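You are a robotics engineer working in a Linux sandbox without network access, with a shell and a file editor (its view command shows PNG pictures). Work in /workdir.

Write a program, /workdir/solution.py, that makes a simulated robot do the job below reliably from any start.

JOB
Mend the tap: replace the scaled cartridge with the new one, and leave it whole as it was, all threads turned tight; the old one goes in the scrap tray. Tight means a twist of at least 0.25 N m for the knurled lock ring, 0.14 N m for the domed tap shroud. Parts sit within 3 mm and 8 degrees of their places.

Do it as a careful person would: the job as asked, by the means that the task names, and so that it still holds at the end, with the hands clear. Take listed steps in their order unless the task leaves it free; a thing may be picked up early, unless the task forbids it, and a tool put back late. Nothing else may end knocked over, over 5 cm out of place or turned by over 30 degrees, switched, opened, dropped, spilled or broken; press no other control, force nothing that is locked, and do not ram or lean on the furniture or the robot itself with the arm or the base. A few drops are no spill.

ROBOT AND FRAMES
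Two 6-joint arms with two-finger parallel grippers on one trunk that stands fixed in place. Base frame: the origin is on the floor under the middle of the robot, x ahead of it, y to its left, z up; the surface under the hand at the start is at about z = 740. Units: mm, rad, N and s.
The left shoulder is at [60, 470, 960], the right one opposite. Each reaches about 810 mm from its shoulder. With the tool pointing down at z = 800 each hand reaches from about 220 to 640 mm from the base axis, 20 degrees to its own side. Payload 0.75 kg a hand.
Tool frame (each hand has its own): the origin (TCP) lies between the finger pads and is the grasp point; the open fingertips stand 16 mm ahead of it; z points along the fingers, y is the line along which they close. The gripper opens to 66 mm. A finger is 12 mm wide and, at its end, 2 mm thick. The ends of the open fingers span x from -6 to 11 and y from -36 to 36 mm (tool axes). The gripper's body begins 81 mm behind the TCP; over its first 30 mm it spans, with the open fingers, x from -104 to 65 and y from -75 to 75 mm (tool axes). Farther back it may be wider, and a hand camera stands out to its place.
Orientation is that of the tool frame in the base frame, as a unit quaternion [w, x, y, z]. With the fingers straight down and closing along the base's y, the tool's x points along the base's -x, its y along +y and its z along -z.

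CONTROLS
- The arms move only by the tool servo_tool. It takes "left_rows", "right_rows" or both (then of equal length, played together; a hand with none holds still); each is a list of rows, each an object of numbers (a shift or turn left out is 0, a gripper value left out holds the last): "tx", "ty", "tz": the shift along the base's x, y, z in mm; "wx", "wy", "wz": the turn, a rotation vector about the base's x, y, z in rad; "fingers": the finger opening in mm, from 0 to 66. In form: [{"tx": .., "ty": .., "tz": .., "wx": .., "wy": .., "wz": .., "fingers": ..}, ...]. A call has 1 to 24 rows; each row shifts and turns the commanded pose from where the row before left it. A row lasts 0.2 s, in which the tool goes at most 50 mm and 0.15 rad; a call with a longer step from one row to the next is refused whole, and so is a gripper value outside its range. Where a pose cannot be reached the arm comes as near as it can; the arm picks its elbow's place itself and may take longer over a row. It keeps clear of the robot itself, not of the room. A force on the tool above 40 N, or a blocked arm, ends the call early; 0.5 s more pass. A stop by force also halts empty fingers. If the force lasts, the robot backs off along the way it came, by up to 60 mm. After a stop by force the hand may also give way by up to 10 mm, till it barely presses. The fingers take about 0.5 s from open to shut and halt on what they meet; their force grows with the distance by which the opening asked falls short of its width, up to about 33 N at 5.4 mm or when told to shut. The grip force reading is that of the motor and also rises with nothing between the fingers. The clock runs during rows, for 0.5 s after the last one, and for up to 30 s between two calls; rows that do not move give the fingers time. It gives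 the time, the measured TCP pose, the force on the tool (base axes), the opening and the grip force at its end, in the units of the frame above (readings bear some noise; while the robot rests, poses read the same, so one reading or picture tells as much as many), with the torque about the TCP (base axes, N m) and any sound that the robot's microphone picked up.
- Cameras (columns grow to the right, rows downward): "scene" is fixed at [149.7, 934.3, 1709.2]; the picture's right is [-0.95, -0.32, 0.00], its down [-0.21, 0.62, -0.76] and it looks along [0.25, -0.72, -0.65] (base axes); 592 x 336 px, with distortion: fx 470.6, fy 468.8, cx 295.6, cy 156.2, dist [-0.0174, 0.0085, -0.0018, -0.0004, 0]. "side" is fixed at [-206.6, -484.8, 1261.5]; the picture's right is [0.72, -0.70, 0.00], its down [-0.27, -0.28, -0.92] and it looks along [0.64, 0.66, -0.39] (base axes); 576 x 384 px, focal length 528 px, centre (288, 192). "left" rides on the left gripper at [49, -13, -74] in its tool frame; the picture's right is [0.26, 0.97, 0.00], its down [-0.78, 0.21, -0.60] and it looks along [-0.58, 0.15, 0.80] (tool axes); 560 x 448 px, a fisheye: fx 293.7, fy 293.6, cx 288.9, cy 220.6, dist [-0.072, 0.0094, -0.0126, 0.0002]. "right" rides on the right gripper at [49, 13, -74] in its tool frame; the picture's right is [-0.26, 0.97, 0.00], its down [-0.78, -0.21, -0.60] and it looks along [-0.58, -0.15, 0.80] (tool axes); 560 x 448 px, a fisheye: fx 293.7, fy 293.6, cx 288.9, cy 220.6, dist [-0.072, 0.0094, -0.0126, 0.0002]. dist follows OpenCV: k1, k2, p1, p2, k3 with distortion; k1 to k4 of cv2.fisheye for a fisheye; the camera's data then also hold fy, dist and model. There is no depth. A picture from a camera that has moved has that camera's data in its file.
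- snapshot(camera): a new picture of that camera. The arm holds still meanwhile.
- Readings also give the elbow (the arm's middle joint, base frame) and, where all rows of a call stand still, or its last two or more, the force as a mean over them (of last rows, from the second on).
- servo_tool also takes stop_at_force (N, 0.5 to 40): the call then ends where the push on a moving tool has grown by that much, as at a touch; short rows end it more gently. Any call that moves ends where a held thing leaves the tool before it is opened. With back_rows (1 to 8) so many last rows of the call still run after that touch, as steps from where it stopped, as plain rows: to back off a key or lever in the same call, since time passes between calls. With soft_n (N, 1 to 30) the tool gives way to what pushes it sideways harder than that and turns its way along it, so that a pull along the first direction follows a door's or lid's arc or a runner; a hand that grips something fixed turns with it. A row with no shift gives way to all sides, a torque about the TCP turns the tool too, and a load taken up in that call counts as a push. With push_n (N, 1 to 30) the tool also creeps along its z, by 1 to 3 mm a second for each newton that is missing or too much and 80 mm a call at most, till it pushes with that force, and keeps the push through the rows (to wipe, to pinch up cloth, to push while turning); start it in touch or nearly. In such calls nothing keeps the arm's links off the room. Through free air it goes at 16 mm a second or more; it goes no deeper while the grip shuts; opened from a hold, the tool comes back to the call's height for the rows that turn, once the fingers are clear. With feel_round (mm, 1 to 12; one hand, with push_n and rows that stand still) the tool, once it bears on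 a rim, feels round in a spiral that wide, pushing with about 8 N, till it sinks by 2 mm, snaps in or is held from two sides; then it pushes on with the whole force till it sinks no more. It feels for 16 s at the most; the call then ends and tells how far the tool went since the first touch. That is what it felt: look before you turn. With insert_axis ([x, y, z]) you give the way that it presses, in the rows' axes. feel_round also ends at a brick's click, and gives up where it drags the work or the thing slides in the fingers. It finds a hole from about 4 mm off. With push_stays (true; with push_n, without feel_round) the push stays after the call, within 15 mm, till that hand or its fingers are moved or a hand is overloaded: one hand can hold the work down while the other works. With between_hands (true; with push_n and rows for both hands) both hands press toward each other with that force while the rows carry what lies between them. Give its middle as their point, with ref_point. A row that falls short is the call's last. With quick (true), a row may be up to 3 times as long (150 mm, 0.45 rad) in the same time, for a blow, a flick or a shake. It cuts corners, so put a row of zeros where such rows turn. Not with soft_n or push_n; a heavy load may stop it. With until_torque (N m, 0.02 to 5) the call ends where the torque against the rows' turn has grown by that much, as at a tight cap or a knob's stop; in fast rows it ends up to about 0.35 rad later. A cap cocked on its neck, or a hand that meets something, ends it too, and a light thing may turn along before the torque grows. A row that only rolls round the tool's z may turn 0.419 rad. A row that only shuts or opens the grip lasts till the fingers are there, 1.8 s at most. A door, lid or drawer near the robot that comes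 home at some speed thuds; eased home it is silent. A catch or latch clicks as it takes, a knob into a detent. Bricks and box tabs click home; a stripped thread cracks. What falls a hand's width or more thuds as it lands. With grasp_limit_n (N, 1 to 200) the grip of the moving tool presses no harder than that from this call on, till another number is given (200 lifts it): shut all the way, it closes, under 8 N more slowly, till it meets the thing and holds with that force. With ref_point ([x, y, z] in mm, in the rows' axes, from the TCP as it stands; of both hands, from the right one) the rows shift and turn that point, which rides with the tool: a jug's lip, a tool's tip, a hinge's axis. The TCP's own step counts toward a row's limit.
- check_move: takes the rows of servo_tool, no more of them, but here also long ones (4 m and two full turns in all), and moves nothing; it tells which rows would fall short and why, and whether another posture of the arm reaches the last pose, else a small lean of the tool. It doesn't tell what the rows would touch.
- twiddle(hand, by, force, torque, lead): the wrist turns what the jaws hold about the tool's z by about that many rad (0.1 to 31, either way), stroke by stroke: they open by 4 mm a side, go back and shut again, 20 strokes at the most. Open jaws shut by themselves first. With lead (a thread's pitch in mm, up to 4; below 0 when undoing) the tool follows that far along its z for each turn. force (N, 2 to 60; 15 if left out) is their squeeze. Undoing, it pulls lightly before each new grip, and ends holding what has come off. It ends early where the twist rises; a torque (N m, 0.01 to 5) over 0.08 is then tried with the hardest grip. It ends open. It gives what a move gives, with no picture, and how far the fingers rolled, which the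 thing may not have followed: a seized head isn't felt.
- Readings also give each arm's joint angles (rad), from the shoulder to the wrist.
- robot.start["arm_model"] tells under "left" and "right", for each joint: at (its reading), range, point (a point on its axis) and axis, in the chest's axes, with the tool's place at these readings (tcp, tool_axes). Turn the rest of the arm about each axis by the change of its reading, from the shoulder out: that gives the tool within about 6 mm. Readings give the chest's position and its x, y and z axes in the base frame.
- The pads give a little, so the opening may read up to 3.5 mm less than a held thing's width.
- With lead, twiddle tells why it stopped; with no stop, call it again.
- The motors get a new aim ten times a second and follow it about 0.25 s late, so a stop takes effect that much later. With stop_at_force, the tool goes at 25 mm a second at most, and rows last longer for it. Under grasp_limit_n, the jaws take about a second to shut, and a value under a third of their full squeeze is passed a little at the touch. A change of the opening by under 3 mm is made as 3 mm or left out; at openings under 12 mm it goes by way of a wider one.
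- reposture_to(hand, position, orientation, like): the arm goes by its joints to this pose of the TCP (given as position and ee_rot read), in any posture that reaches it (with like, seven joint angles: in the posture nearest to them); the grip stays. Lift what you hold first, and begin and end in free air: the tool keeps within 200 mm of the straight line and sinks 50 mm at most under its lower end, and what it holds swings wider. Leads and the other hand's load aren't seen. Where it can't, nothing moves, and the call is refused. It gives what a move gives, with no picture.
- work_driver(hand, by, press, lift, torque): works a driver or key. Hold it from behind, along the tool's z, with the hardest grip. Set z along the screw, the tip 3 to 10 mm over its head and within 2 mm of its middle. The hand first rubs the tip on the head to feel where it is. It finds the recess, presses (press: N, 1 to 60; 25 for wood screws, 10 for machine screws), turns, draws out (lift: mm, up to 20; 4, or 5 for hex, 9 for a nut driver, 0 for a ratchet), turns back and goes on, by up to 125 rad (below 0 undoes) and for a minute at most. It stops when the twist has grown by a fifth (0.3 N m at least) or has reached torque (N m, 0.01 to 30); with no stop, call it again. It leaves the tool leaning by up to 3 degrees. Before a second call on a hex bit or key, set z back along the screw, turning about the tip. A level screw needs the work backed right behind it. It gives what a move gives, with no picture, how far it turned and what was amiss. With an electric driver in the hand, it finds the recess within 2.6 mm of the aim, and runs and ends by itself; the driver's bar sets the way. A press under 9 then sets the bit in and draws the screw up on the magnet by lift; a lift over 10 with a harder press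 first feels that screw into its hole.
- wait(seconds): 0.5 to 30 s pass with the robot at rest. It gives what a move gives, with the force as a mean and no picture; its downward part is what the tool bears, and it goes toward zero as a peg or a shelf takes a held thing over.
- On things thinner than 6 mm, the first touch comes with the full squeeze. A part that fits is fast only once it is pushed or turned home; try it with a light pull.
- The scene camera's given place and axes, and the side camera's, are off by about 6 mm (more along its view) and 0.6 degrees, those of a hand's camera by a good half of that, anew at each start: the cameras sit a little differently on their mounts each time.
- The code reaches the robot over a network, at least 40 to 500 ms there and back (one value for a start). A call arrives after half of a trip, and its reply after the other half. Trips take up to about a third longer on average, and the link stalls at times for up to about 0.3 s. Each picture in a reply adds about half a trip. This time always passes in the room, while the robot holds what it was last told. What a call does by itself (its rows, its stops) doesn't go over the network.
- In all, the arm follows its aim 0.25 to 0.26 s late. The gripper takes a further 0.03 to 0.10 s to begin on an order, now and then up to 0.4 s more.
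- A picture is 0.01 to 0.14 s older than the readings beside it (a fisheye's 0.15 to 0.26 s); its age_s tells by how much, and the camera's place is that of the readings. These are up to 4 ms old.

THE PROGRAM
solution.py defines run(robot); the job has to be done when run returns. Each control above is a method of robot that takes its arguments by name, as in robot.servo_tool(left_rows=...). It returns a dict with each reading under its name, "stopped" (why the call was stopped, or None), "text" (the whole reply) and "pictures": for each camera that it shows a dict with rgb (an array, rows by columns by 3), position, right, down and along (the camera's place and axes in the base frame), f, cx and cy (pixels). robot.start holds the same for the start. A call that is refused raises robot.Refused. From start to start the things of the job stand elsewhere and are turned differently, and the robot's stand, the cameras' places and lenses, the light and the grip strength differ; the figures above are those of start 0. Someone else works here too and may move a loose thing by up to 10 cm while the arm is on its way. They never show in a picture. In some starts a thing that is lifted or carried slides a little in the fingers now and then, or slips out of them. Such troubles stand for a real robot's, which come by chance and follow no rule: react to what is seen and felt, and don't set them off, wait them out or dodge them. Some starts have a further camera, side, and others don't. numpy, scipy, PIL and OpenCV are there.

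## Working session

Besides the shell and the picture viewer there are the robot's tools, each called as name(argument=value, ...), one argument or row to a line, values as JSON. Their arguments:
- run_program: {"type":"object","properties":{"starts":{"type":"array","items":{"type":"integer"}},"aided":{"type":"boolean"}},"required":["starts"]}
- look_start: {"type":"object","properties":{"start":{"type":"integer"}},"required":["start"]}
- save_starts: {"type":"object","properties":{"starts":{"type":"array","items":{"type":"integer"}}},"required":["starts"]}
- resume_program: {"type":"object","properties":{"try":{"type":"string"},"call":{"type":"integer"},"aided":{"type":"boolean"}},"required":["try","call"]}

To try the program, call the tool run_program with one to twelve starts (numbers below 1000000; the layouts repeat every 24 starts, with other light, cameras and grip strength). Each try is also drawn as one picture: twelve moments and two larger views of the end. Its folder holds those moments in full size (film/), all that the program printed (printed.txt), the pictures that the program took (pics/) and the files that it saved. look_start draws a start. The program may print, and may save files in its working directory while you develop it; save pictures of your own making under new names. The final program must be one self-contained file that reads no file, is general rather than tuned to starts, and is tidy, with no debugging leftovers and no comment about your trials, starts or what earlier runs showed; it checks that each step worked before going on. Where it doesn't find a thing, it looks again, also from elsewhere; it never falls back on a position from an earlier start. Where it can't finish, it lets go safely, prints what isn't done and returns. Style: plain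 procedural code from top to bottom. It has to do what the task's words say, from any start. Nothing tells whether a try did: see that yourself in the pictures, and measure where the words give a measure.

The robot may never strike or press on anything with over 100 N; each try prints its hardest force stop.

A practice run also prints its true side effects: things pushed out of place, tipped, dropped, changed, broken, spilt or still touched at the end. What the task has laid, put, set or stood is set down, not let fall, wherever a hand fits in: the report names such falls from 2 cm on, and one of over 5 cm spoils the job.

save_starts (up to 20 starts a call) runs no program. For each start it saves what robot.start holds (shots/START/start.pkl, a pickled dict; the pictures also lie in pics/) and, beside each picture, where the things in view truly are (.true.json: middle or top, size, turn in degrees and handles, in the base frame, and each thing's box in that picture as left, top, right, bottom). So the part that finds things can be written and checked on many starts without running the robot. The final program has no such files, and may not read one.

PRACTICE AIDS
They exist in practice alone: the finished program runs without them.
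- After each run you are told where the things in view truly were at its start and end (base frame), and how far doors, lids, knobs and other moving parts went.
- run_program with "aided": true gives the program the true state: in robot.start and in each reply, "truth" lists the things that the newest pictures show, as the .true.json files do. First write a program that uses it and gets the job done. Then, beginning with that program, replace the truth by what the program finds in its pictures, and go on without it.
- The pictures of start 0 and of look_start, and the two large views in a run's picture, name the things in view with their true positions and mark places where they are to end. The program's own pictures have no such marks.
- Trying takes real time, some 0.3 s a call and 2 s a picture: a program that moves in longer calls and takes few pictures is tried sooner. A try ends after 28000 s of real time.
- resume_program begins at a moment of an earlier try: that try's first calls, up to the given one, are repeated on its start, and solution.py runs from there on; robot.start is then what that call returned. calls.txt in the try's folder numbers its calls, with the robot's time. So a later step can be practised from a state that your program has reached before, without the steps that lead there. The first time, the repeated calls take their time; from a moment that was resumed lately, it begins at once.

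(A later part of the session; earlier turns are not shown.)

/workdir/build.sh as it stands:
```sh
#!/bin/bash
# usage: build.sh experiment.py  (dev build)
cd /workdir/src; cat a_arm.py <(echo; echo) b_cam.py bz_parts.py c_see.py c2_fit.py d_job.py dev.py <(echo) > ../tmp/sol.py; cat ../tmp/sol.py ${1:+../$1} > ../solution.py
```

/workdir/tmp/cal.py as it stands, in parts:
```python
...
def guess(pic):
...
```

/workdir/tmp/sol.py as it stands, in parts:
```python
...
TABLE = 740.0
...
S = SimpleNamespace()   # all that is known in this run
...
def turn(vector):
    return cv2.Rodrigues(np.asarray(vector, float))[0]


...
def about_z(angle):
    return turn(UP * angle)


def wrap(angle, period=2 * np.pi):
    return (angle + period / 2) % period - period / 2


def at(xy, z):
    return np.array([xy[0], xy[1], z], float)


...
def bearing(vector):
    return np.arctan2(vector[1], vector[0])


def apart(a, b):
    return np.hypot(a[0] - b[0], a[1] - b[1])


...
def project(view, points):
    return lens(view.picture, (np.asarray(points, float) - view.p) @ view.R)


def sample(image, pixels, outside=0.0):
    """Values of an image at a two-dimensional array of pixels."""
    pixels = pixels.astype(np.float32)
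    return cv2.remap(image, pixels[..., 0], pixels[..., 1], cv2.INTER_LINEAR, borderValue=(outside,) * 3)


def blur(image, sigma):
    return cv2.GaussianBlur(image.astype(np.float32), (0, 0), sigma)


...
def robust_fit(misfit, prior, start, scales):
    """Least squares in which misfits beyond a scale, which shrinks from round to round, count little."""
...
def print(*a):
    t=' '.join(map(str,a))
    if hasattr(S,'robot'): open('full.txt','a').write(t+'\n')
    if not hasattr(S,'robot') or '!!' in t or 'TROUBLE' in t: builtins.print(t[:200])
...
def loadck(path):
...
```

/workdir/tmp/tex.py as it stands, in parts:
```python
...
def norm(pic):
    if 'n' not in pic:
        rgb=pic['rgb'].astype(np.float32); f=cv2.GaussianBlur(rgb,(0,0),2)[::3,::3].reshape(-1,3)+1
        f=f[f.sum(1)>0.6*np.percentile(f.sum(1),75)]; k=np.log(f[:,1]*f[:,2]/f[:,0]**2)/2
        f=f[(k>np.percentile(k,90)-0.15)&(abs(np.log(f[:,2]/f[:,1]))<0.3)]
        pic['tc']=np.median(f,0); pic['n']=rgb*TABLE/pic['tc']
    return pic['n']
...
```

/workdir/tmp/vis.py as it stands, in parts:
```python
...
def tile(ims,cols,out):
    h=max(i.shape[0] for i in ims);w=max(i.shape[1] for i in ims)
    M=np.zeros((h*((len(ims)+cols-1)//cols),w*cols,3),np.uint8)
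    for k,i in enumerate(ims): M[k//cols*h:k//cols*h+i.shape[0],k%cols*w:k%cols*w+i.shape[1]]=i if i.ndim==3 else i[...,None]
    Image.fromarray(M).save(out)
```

View /workdir/tmp/a.png

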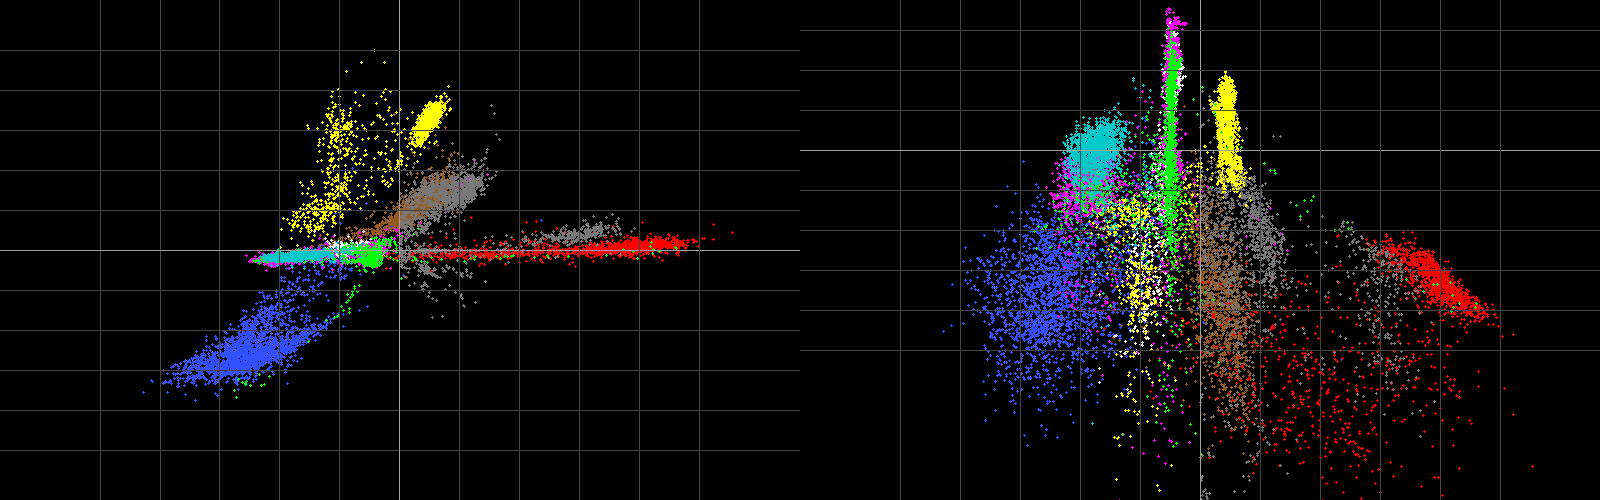

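```bash
cd /workdir; cat > src/bz_parts.py <<'E'
# ---------------------------------------------------------------- the parts
def make_part(name, colour, profile, boxes=(), pitch=0.0, squeeze=200, tipping=0.3, **figures):
    """A part is a turned profile (radius, height) and some boxes (two corners each).

    Its frame has its origin in the middle of its underside; its x points to the lever's bar or the cartridge's lug.
    seat, entry: the height of its underside when it is home, and where it starts to fit closely on its way there.
    hold, width, squeeze: the height at which it is gripped, the opening there, and the force that it bears.
    tipping: from this tilt it still falls back onto its underside.
    """
    profile, boxes = np.array(profile, float), np.reshape(boxes, (-1, 2, 3)).astype(float)
    section = cv2.fillPoly(np.zeros((400, 400), np.uint8), [np.int32(profile * 4 + 50)], 1)
    section[:, :50] = section[:, 50:51]
    hull = [circle(r, z, np.arange(0, 6.2, np.pi / 8)) for r, z in profile]
    hull += [[(x, y, z) for x in spaced(*box[:, 0], 12) for y in box[:, 1] for z in box[:, 2]] for box in boxes]
    hull = np.vstack(hull)
    return SimpleNamespace(name=name, colour=colour, profile=profile, boxes=boxes, pitch=pitch, squeeze=squeeze,
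                           tipping=tipping, section=cv2.erode(section, np.ones((5, 5))), hull=hull,
                           radius=profile[:, 0].max(), height=hull[:, 2].max(), **figures)


def spaced(start, end, spacing):
    count = int(np.linalg.norm(np.subtract(end, start)) / spacing) + 1
    return start + np.multiply.outer((np.arange(count) + 0.5) / count, np.subtract(end, start))


def circle(radius, height, angles):
    return np.stack(np.broadcast_arrays(radius * np.cos(angles), radius * np.sin(angles), height), -1)


CARTRIDGE = dict(profile=[(0, 0), (17.4, 0), (17.4, 36), (11.8, 36), (11.8, 57.5), (0, 57.5)],
                 seat=826, entry=856, hold=47, width=22.7, tipping=0.15)
STEM, LUG = [(-5, -5, 57), (5, 5, 78)], [(16, -4, 20), (20.5, 4, 30)]
OLD = make_part("scaled cartridge", "brown", boxes=STEM, **CARTRIDGE)
NEW = make_part("new cartridge", "blue", boxes=STEM + LUG, **CARTRIDGE)
WASHER = make_part("thrust washer", "white", [(12.3, 0), (19.5, 0), (19.5, 6), (12.3, 6)],
                   seat=862, entry=884, hold=3, width=37.0, squeeze=15, tipping=0.7)
LOCK = make_part("lock ring", "brass", [(21, 0), (23.6, 0), (23.8, 27.7), (12.3, 27.7), (12.3, 20), (21, 20)],
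                 seat=844.5, entry=868, hold=13, width=46.4, pitch=1.5)
LIMIT = make_part("hot limit ring", "red", [(12.4, 0), (16.9, 0), (16.9, 9), (12.4, 9)],
                  seat=872, entry=884, hold=4.5, width=32.4, squeeze=20, tipping=0.7)
SHROUD = make_part("shroud", "chrome", [(24.5, 0), (26.7, 0), (26.7, 35.3), (22.5, 44.3), (13.3, 47.2), (13.3, 34), (24.5, 34)],
                   seat=840, entry=872, hold=18, width=52.2, pitch=1.0)
LEVER = make_part("lever", "chrome", [(0, 0), (20, 0), (20, 21), (17.2, 25), (0, 25)], [(18, -6.5, 14), (92, 6.5, 22)],
                  seat=889, entry=904, hold=12, width=38.1, tipping=0.75)
STACK = [WASHER, LOCK, LIMIT, SHROUD, LEVER]      # what sits on the cartridge, from the bottom up
PARTS = [OLD, NEW, *STACK]


def middle_of(part, p, R):
    return p + R[..., 2] * part.height / 2


def tilt_of(R):
    return np.arccos(np.clip(R[2, 2], -1, 1))


def inside(part, points):
    """Which of these points of a part's frame lie well within its material."""
    cell = np.clip(np.stack([points[..., 2], np.hypot(points[..., 0], points[..., 1])]) * 4 + 50.5, 0, 399).astype(int)
    within = part.section[cell[0], cell[1]] > 0
    for low, high in part.boxes:
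        within |= np.all((points > low + 0.4) & (points < high - 0.4), -1)
    return within


def outline(part, eye, spacing=2.5):
    """What shows of a part from a point of its frame: edge points with their tangents, and surface points with their area."""
    edges, skin = [], []
    for (r0, z0), (r1, z1) in zip(part.profile, np.roll(part.profile, -1, 0)):
        if r0:
            angles = spaced(0, 2 * np.pi, spacing / r0)
            edges.append(np.c_[circle(r0, z0, angles), circle(1, 0, angles + np.pi / 2)])
        length = np.hypot(z1 - z0, r1 - r0)
        outwards, upwards = (z1 - z0) / length, (r0 - r1) / length
        grazing = (r0 + upwards / outwards * (z0 - eye[2])) / (np.hypot(*eye[:2]) + 1e-9) if outwards > 0 else 2
        for angle in bearing(eye) + np.arccos(grazing) * np.array([-1, 1]) if abs(grazing) < 1 else ():
            line = spaced(circle(r0, z0, angle), circle(r1, z1, angle), spacing)
            edges.append(np.c_[line, np.tile(circle(r1 - r0, z1 - z0, angle) / length, (len(line), 1))])
        rings = spaced((r0, z0), (r1, z1), 2 * spacing)
        for r, z in rings[rings[:, 0] > 0]:
            angles = spaced(0, 2 * np.pi, 2 * spacing / r)
            area = length / len(rings) * 2 * np.pi * r / len(angles)
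            skin.append(np.c_[circle(r, z, angles), area * circle(outwards, upwards, angles)])
    for box in part.boxes:
        for axis, along in enumerate(np.diag(box[1] - box[0])):
            for a, b in ((0, 0), (0, 1), (1, 0), (1, 1)):
                start = box[np.roll([0, a, b], axis), [0, 1, 2]]
                line = spaced(start, start + along, spacing)
                edges.append(np.c_[line, np.tile(np.eye(3)[axis], (len(line), 1))])
    if part is LEVER:
        line = spaced((22, 0, 18), (92, 0, 18), 2 * spacing)
        skin.append(np.c_[line, np.tile(20 * spacing * eye / np.linalg.norm(eye), (len(line), 1))])

    def seen(rows, first):
        rays = (eye - rows[:, :3]) / np.linalg.norm(eye - rows[:, :3], axis=1, keepdims=True)
        steps = np.r_[0:4:0.7, 4:60:1.5]
        return ~inside(part, rows[:, None, :3] + steps[steps >= first, None] * rays[:, None]).any(1), rays

    edges, skin = np.vstack(edges), np.vstack(skin)
    shown, rays = seen(skin, 8 if part is LEVER else 0)
    area = (skin[:, 3:] * rays).sum(1)
    edges, shown = edges[seen(edges, 0)[0]], shown & (area > 0)
    return edges[:, :3], edges[:, 3:], skin[shown, :3], area[shown]


E
cat > src/c_see.py <<'E'
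# ---------------------------------------------------------------- the tap's block and the tray
BLOCK_TOP = 768.0
BLOCK_HALF = np.array([54, 64])
SCREWS = np.array([[42, 52, 0], [42, -52, 0], [-42, 52, 0], [-42, -52, 0]])
TRAY_RIM, TRAY_FLOOR = 762.0, 744.0
TRAY_HALF = np.array([65, 55])


def ramp(value, low, high):
    return np.clip((value - low) / (high - low), 0, 1)


def likeness(view, colour):
    """For each pixel how much it looks like this colour."""
    if colour not in view.maps:
        r, g, b = np.moveaxis(np.log((blur(view.rgb, 0.8) + 8) / 153), -1, 0)
        warm, yellow = r - g, g - b
        grey = ramp(warm, -0.25, -0.17) * ramp(warm, 0.06, -0.02) * ramp(abs(yellow + 0.03), 0.14, 0.08)
        view.maps.update(
            red=ramp(warm, 0.3, 0.45) * ramp(yellow, 0.22, 0.14),
            blue=ramp(yellow, -0.2, -0.35),
            brass=ramp(yellow, 0.08, 0.18) * ramp(yellow - 1.5 * warm, 0.2, 0.35),
            brown=ramp(yellow - 0.3 * warm, 0.03, 0.1) * ramp(warm, -0.15, -0.03) * ramp(yellow - 1.5 * warm, 0.45, 0.3),
            white=np.maximum(grey * ramp(g, 0.0, 0.2), ramp(r, 0.05, 0.15) * ramp(b, 0.15, 0.3)),
            chrome=np.maximum(grey * ramp(g, -1.0, -0.7), ramp(r, 0.0, 0.1) * ramp(b, 0.15, 0.3)))
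    return view.maps[colour]


def plan(view, image, centre, z, half, grain):
    """An image of a view as seen from above on a level plane, with x along the rows and y along the columns."""
    steps = np.arange(-half, half + grain / 2, grain)
    points = np.stack(np.broadcast_arrays(centre[0] + steps[:, None], centre[1] + steps, z), -1)
    ahead = (points - view.p) @ view.R[:, 2] > 0.35 * np.linalg.norm(points - view.p, axis=2)
    return sample(image, project(view, points)) * ahead


def colour_plan(views, colour, centre, z, half, grain):
    """The share of the views of each cell of a plan in which it has this colour."""
    found = sum(plan(view, likeness(view, colour) * unhidden(view), centre, z, half, grain) for view in views)
    return found / np.maximum(sum(plan(view, unhidden(view), centre, z, half, grain) for view in views), 1)


def peak(score, centre, grain):
    """Where a plan's score is highest, finer than its grain, and how high."""
    i, j = np.clip(np.unravel_index(score.argmax(), score.shape), 1, np.array(score.shape) - 2)
    fine = [np.clip((s[2] - s[0]) / (2 * (2 * s[1] - s[0] - s[2]) + 1e-9), -1, 1)
            for s in (score[i - 1:i + 2, j], score[i, j - 1:j + 2])]
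    return np.asarray(centre[:2]) + (np.array([i, j]) + fine - (np.array(score.shape) - 1) / 2) * grain, score[i, j]


def ring_mean(image, inner, outer, grain):
    """For each cell of a plan the mean over a ring round it."""
    steps = np.arange(-int(outer / grain) - 1, int(outer / grain) + 2) * grain
    radius = np.hypot(steps[:, None], steps)
    kernel = np.clip(np.minimum(radius - inner if inner else outer, outer - radius) / grain + 0.5, 0, 1)
    return cv2.filter2D(image.astype(np.float32), -1, kernel / kernel.sum(), borderType=cv2.BORDER_CONSTANT)


def shifted(image, offset, grain):
    """A plan in which each cell holds what lies at this offset from it."""
    matrix = np.float32([[1, 0, -offset[1] / grain], [0, 1, -offset[0] / grain]])
    return cv2.warpAffine(image, matrix, image.shape[::-1])


def find_block(views):
    """Roughly where the tap's wooden block stands, or None."""
    centre = (440, 100)
    xy, score = peak(ring_mean(colour_plan(views, "brown", centre, BLOCK_TOP, 279, 3), 25, 66, 3), centre, 3)
    return xy if score > 0.3 else None


def find_tap(views, near):
    """The tap's axis and its turn (but for a half turn), from the four screws of its block, or None."""
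    def screw_marks(view, centre, half, grain):
        blue, wood = (plan(view, image, centre, BLOCK_TOP + 0.5, half, grain) for image in (view.rgb[..., 2], likeness(view, "brown")))
        pale = ring_mean(blue, 0, 3.5, grain) - ring_mean(blue, 4.5, 7, grain)
        return np.clip(pale / 80, 0, None) * (ring_mean(wood, 6, 8.5, grain) > 0.75)

    marks = sum(screw_marks(view, near, 110, 1) for view in views)
    tries = [(*peak(sum(np.sqrt(shifted(marks, about_z(yaw) @ screw, 1)) for screw in SCREWS), near, 1), yaw)
             for yaw in np.arange(-np.pi / 2, np.pi / 2, 0.03)]
    axis, _, yaw = max(tries, key=lambda found: found[1])
    seen, model = [], []
    for screw in SCREWS:
        expected = axis + (about_z(yaw) @ screw)[:2]
        for view in views:
            marks = screw_marks(view, expected, 13, 0.25)
            place, score = peak(marks, expected, 0.25)
            if score > 0.5 and apart(place, expected) < 3 and cv2.erode(marks, np.ones((5, 5))).max() > 0.75 * score:
                seen.append(place)
                model.append(screw)
    if len({tuple(screw) for screw in model}) < 3:
        return None
    fit = robust_fit(lambda x: (x[:2] + (model @ about_z(x[2] / 1000).T)[:, :2] - seen).ravel(), lambda x: 0 * x,
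                     [*axis, yaw * 1000], (1, 0.5, 0.3))
    return fit[:2], fit[2] / 1000


def find_tray(views):
    """The middle and the turn of the red tray, or None."""
    centre, half = np.array([450, 0]), 400
    red = (colour_plan(views, "red", centre, TRAY_RIM - 4, half, 2) > 0.5).astype(np.uint8)
    for contour in cv2.findContours(cv2.morphologyEx(red, cv2.MORPH_OPEN, np.ones((3, 3))), cv2.RETR_EXTERNAL, cv2.CHAIN_APPROX_SIMPLE)[0]:
        corners = cv2.boxPoints(cv2.minAreaRect(contour))[:, ::-1] * 2 + centre - half
        sides = sorted([corners[1] - corners[0], corners[2] - corners[1]], key=np.linalg.norm, reverse=True)
        if np.all(abs(np.linalg.norm(sides, axis=1) - 2 * TRAY_HALF) < 16):
            return corners.mean(0), bearing(sides[0])
    return None


def floor_under(xy):
    """The height of the table, the block or the tray's floor."""
    for middle, yaw, half, top in ((S.axis, S.yaw, BLOCK_HALF, BLOCK_TOP), (S.tray, S.tray_yaw, TRAY_HALF, TRAY_FLOOR)):
        if np.all(abs((at(xy, 0) - at(middle, 0)) @ about_z(yaw))[:2] < half):
            return top
    return TABLE


E
cat > src/c2_fit.py <<'E'
# ---------------------------------------------------------------- fitting a part to pictures
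def unhidden(view):
    """Where the fingers, which are dark and reach in from below, leave the picture free."""
    if "free" not in view.maps:
        dark = (blur(view.rgb, 1.5).max(2) < 78).astype(np.uint8)
        labels = cv2.connectedComponents(cv2.morphologyEx(dark, cv2.MORPH_OPEN, np.ones((21, 21))))[1]
        fingers = np.isin(labels, labels[-1][labels[-1] > 0]).astype(np.uint8)
        fingers = cv2.dilate(fingers, np.ones((31, 31))) & dark
        view.maps["free"] = 1 - cv2.dilate(fingers, np.ones((7, 7))).astype(np.float32)
    return view.maps["free"]


def edge_map(view, sigma):
    """For each pixel the strength of an edge and twice the angle of its normal, as a vector."""
    if sigma not in view.maps:
        level = blur(view.rgb / 150, sigma)
        gx, gy = (cv2.Scharr(level, -1, *order, scale=sigma / 32) for order in ((1, 0), (0, 1)))
        strength = np.sqrt((gx ** 2 + gy ** 2).sum(2)) + 1e-6
        scale = strength * (cv2.dilate(strength, np.ones((2 * int(2 * sigma) + 1,) * 2)) + 0.025)
        view.maps[sigma] = np.dstack([(gx ** 2 - gy ** 2).sum(2), 2 * (gx * gy).sum(2)]) * (unhidden(view) / scale)[..., None]
    return view.maps[sigma]


def evidence(part, views, p, R, sigma):
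    """For each of some similar poses the share of the part's edges that the views show, and the share of its colour."""
    p, R = np.reshape(p, (-1, 3)), np.reshape(R, (-1, 3, 3))
    middle, axes = p.mean(0), R[0]
    found, total = np.zeros((2, len(p))), np.full((2, 1), 1e-6)
    for view in views:
        points, tangents, skin, area = outline(part, (view.p - middle) @ axes, 2.0 if sigma < 1.5 else 4.0)
        ends = [project(view, middle + (points + side * tangents) @ axes.T) for side in (-0.5, 0.5)]
        du, dv = (ends[1] - ends[0]).T
        length = np.hypot(du, dv) + 1e-6
        edges = sample(edge_map(view, sigma), project(view, p[:, None] + points @ R.transpose(0, 2, 1)))
        colour = sample(likeness(view, part.colour) * unhidden(view), project(view, p[:, None] + skin @ R.transpose(0, 2, 1)))
        found += edges[..., 0] @ ((dv * dv - du * du) / length) - edges[..., 1] @ (2 * du * dv / length), colour @ area
        total[0] += length @ sample(unhidden(view) * 0.7 + 0.3, ends[0][None], 0.3)[0]
        total[1] += area.sum()
    return found / total


def refine(part, views, p, R, spread, frame=np.eye(3), sigmas=(2, 2, 2, 1, 1, 1, 1, 1, 1, 1)):
    """The best pose near this one, and its shares. The spread gives shifts and turns about the part's middle, in a frame's axes."""
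    chance = np.random.default_rng(0)
    mean, covariance = np.zeros(6), np.diag(np.square(spread))
    for sigma in sigmas:
        tries = np.vstack([mean, chance.multivariate_normal(mean, covariance, 250)])
        axes = Rotation.from_rotvec(tries[:, 3:] @ frame.T).as_matrix() @ R
        places = middle_of(part, p, R) + tries[:, :3] @ frame.T - axes[..., 2] * part.height / 2
        edges, colour = evidence(part, views, places, axes, sigma)
        score = edges + 0.1 * (sigma - 1) * colour - 0.005 * ((tries / (np.array(spread) + 1e-9)) ** 2).sum(1)
        best = tries[np.argsort(score)[-25:]]
        covariance = 0.25 * covariance + 0.75 * (best - mean).T @ (best - mean) / len(best)
        mean = best.mean(0)
    return SimpleNamespace(p=places[0], R=axes[0], edges=edges[0], colour=colour[0], score=edges[0] + 0.25 * colour[0])


def best_fit(part, views, guesses, spread, frame=np.eye(3), keep=4):
    """The best pose from some guesses, each of which is a list of places with one set of axes."""
    rough = []
    for places, R in guesses:
        edges, colour = evidence(part, views, places, R, 3)
        rough.append((max(edges + 0.3 * colour), places[np.argmax(edges + 0.3 * colour)], R))
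    rough.sort(key=lambda guess: -guess[0])
    return max((refine(part, views, p, R, spread, frame) for _, p, R in rough[:keep]), key=lambda fit: fit.score)


def grid(x, y, z, step=2.0):
    """Shifts by up to so much along three axes."""
    return np.stack(np.meshgrid(*(np.arange(-(reach // step), reach // step + 1) * step for reach in (x, y, z))), -1).reshape(-1, 3)


def stances(part):
    """Axes with which a part may come to rest, lying or leaning."""
    if part is LEVER:
        ways = [np.eye(3), turn([np.pi, 0, 0])] + [turn([0, 0.147, 0]) @ turn([side * np.pi / 2, 0, 0]) for side in (-1, 1)]
        return [about_z(yaw) @ way for way in ways for yaw in np.arange(0, 6.28, 0.13)]
    last = np.pi / 2 if part in (WASHER, LIMIT) else 2.0 if part in (OLD, NEW) else np.pi
    return [about_z(yaw) @ turn([0, tilt, 0]) for tilt in np.arange(0, last + 0.01, np.pi / 8)
            for yaw in spaced(0, 2 * np.pi, 0.25 / (np.sin(tilt) + 0.01))]


def fit_resting(part, views, xy, reach):
    """How a part lies, if it rests anyhow near this point."""
    middles = at(xy, 0) + grid(reach, reach, 0, 3.0)
    middles[:, 2] = [floor_under(middle) for middle in middles]
    guesses = [(middles - at(R[:2, 2] * part.height / 2, (part.hull @ R[2]).min()), R) for R in stances(part)]
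    return best_fit(part, views, guesses, [2, 2, 2, 0.12, 0.12, 0.15], keep=8)


E
cat > tmp/f0.py <<'E'
def run(robot): pass
E
./build.sh tmp/f0.py; cd tmp; cat > t7.py <<'E'
from off import *
for n in (4,5,7,8,9,13,14,17,18,21,30,47):
    loadck('/workdir/runs/024_start%d/ck_s0.pkl'%n)
    near=find_block(S.views[:4])
    L=[v for v in S.views if v.hand=='left']; Rr=[v for v in S.views if v.hand=='right']
    a=find_tap(L,near); b=find_tap(Rr,near)
    f=refine(LEVER,L[4:7],at(a[0],889),about_z(a[1]+np.pi),[1,1,1,0.01,0.01,0.03]); g=refine(LEVER,L[4:7],at(a[0],889),about_z(a[1]),[1,1,1,0.01,0.01,0.03])
    tt=[t for t in S.truth.values() if 'tray' in t['name']]
    print(n,near,a[0],'%.4f'%a[1],b and (b[0]-a[0]).round(2),'lever',(f.p-at(a[0],889)).round(2),'%.3f'%wrap(bearing(f.R[:,0])-a[1]-np.pi),'%.2f %.2f'%(f.score,g.score),'tray',find_tray(S.views),find_tray(L) is not None)
E
python3 t7.py
```

```text
4 [469.55 141.79] [473.6  142.37] 0.0123 [-0.19 -0.24] lever [0.06 0.16 0.22] 0.006 0.66 0.38 tray (array([ 482., -133.]), np.float64(1.5707963267948966)) True
5 [473.68 138.76] [475.38 138.57] 0.0041 [-0.23  0.01] lever [-0.02 -0.01 -0.01] 0.007 0.68 0.42 tray (array([ 482., -136.]), np.float64(1.5707963267948966)) True
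7 [454.99 125.46] [458.93 124.71] -0.0156 [ 0.15 -0.1 ] lever [-0.11 -0.23 -0.35] 0.006 0.67 0.42 tray (array([490.03, -16.16]), np.float64(0.16514860035003562)) True
8 [457.46 127.98] [461.38 126.32] -0.0181 [ 0.25 -0.45] lever [-0.07  0.01  0.26] 0.006 0.67 0.44 tray (array([414.3 , -57.41]), np.float64(0.9928943224649492)) True
9 [473.21 147.98] [476.69 148.05] 0.0236 [ 0.08 -0.37] lever [-0.09  0.07  0.28] 0.002 0.71 0.44 tray (array([ 487.86, -126.43]), np.float64(1.6010901431754243)) True
13 [478.84 138.48] [482.93 138.35] 0.0059 [-0.05 -0.07] lever [-0.   -0.04  0.17] 0.007 0.67 0.40 tray (array([ 489., -135.]), np.float64(1.5707963267948966)) True
14 [513.54 132.64] [518.91 130.74] -0.0076 [ 0.05 -0.28] lever [-0.1   0.02  0.56] 0.005 0.66 0.39 tray (array([ 521., -144.]), np.float64(1.5707963267948966)) True
17 [512.02 134.18] [517.21 133.87] -0.0015 [0.19 0.04] lever [-0.2  -0.18  0.62] 0.005 0.68 0.41 tray (array([ 521., -140.]), np.float64(1.5707963267948966)) True
18 [464.19 145.56] [468.18 146.56] 0.0220 [ 0.38 -0.27] lever [ 0.14  0.04 -0.44] 0.006 0.69 0.43 tray (array([510.32, -64.83]), np.float64(2.6442501003762406)) True
21 [471.61 141.77] [475.46 141.95] 0.0112 [ 0.21 -0.09] lever [-0.39  0.06  0.67] 0.007 0.64 0.40 tray (array([ 484., -133.]), np.float64(1.5707963267948966)) True
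30 [461.86 129.22] [466.96 128.53] -0.0115 [-0.01 -0.01] lever [ 0.13 -0.13 -0.16] 0.004 0.68 0.45 tray (array([ 469., -146.]), np.float64(1.5707963267948966)) True
47 [456.14  81.07] [461.58  80.29] -0.0077 [-0.01  0.47] lever [-0.16 -0.29 -0.19] 0.006 0.68 0.42 tray (array([ 515.29, -100.31]), np.float64(3.0090410907143723)) True
```

```bash
cd /workdir; for r in 023_start16 023_start19 023_start20; do grep -E "^(CK|entered|pushed|press|screw|stroke|test|lift|down)" runs/$r/full.txt | sed -E 's/ #[0-9]+ p .* w / w /; s/ lag \[.*\]//' | cut -c1-60 | tr '\n' ';' | sed 's/;CK/\nCK/g' | sed -E 's/ w [0-9.]+ [0-9.]+ ?//g' | cut -c1-330; done
```

```text
CK s0 41;lift 12heard: pop;lift 24;down 1 lever -0.5
CK s1 68;stroke 0 rise 1.5;stroke 1 rise 1.1;stroke 2 rise 1.9;stroke 3 rise 6.6;test 13.6;lift 24;lift 36;down 1 shroud 1.6;down 3 shroud 1.5
CK s2 135;lift 12;lift 24;down 1 hot limit ring 0.0
CK s3 158;stroke 0 rise 2.8;test 2.9;stroke 1 rise 1.7;stroke 2 rise 2.1;stroke 3 rise 4.2;test 9.1;stroke 4 rise 10.0;test 11.9;lift 24;down 1 lock ring -0.6
CK s4 233;lift 12;lift 24;lift 36;down 1 thrust washer -0.1
CK s5 258;lift 12;lift 24;lift 36;lift 48;down 1 scaled cartridge 1.2;down 3 scaled cartridge 1.0
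CK s6 293;down 1 scaled cartridge -0.1
CK s7 321;entered -11.3;pushed 3: 8.6;pushed 9: 3.4;pushed 15: -0.3
CK s8 350;entered -11.5;pushed 3: -0.1;pushed 9: -0.4
CK s9 380;entered -10.1;pushed 3: 0.1;pushed 9: -0.0;screw 4.79;screw 9.59;screw 14.38
CK s10 460;entered -8.3;pushed 3: -0.2;pushed 9: -0.3
CK s11 489;entered -14.2;pushed 3: -0.1;pushed 9: -0.3;screw 4.79;screw 9.60;screw 14.40
CK s12 587;entered -4.5;pushed 3: 1.6;pushed 9: 1.4;press 0;press 6;press 12;press 18heard: snap;
CK s0 41;lift 12heard: pop;lift 24;down 1 lever 0.3
CK s1 66;stroke 0 rise 1.6;stroke 1 rise 1.2;stroke 2 rise 1.7;stroke 3 rise 4.9;test 13.2;lift 24;lift 36;down 1 shroud 1.4;down 3 shroud 1.3
CK s2 131;lift 12;lift 24;down 1 hot limit ring -0.9
CK s3 154;stroke 0 rise 1.5;stroke 1 rise 1.6;stroke 2 rise 2.2;stroke 3 rise 6.4;test 14.1;lift 24;lift 36;down 1 lock ring 1.7;down 3 lock ring 1.2;down 5 lock ring 0.9
CK s4 210;lift 12;lift 24;lift 36;down 1 thrust washer -0.1
CK s5 238;lift 12;lift 24;lift 36;down 1 scaled cartridge 0.1
CK s6 265;down 1 scaled cartridge 0.1
CK s7 299;down 1 new cartridge -0.1;entered -11.7;pushed 3: 6.9;pushed 9: 1.3;pushed 15: -0.3
CK s8 360;entered -10.2;pushed 3: -0.5;pushed 9: -0.8
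CK s9 387;entered -8.9;pushed 3: 0.0;pushed 9: -0.2;screw 4.84;screw 9.67;screw 14.50;screw 19.34
CK s10 484;entered -11.8;pushed 3: 0.2;pushed 9: -0.0
CK s11 514;entered -8.9;pushed 3: -0.0;pushed 9: -0.1;screw 4.83;screw 9.67;screw 14.49
CK s12 614;entered -11.5;pushed 3: 1.4;pushed 9: 1.2;press 0;press 6;press 12heard: snap;
CK s0 41;lift 12;lift 24;down 1 lever 1.0;down 3 lever 1.0
CK s1 72;stroke 0 rise 1.4;stroke 1 rise 1.2;stroke 2 rise 2.5;stroke 3 rise 7.0;test 15.3;lift 24;lift 36;down 1 shroud 1.0;down 3 shroud 0.8
CK s2 133;lift 12;down 1 hot limit ring 0.8;down 3 hot limit ring 0.6
CK s3 161;stroke 0 rise 1.6;stroke 1 rise 1.7;stroke 2 rise 2.0;stroke 3 rise 6.8;test 15.6;lift 24;lift 36;down 1 lock ring 1.6;down 3 lock ring 1.0;down 5 lock ring 0.9
CK s4 230;lift 12;lift 24;lift 36;down 1 thrust washer 1.0;down 3 thrust washer 1.1
CK s5 257;lift 12;lift 24;lift 36;down 1 scaled cartridge -0.2
CK s6 283;down 1 scaled cartridge -0.3
CK s7 313;entered -10.3;pushed 3: 9.4;pushed 9: 9.2;pushed 15: 6.9;pushed 21: 1.4
CK s8 350;entered -10.9;pushed 3: 0.8;pushed 9: 0.7
CK s9 378;entered -8.9;pushed 3: -1.8;pushed 9: -1.8;screw 4.76;screw 9.53;screw 14.29;screw 19.05
CK s10 478;entered -3.7;pushed 3: -0.7;pushed 9: -1.6
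CK s11 511;entered -12.4;pushed 3: -1.1;pushed 9: -1.1;screw 4.76;screw 9.53;screw 14.29
CK s12 592;entered -10.6;pushed 3: 0.2;pushed 9: -0.1;press 0;press 6;press 12;press 18heard: snap;
```

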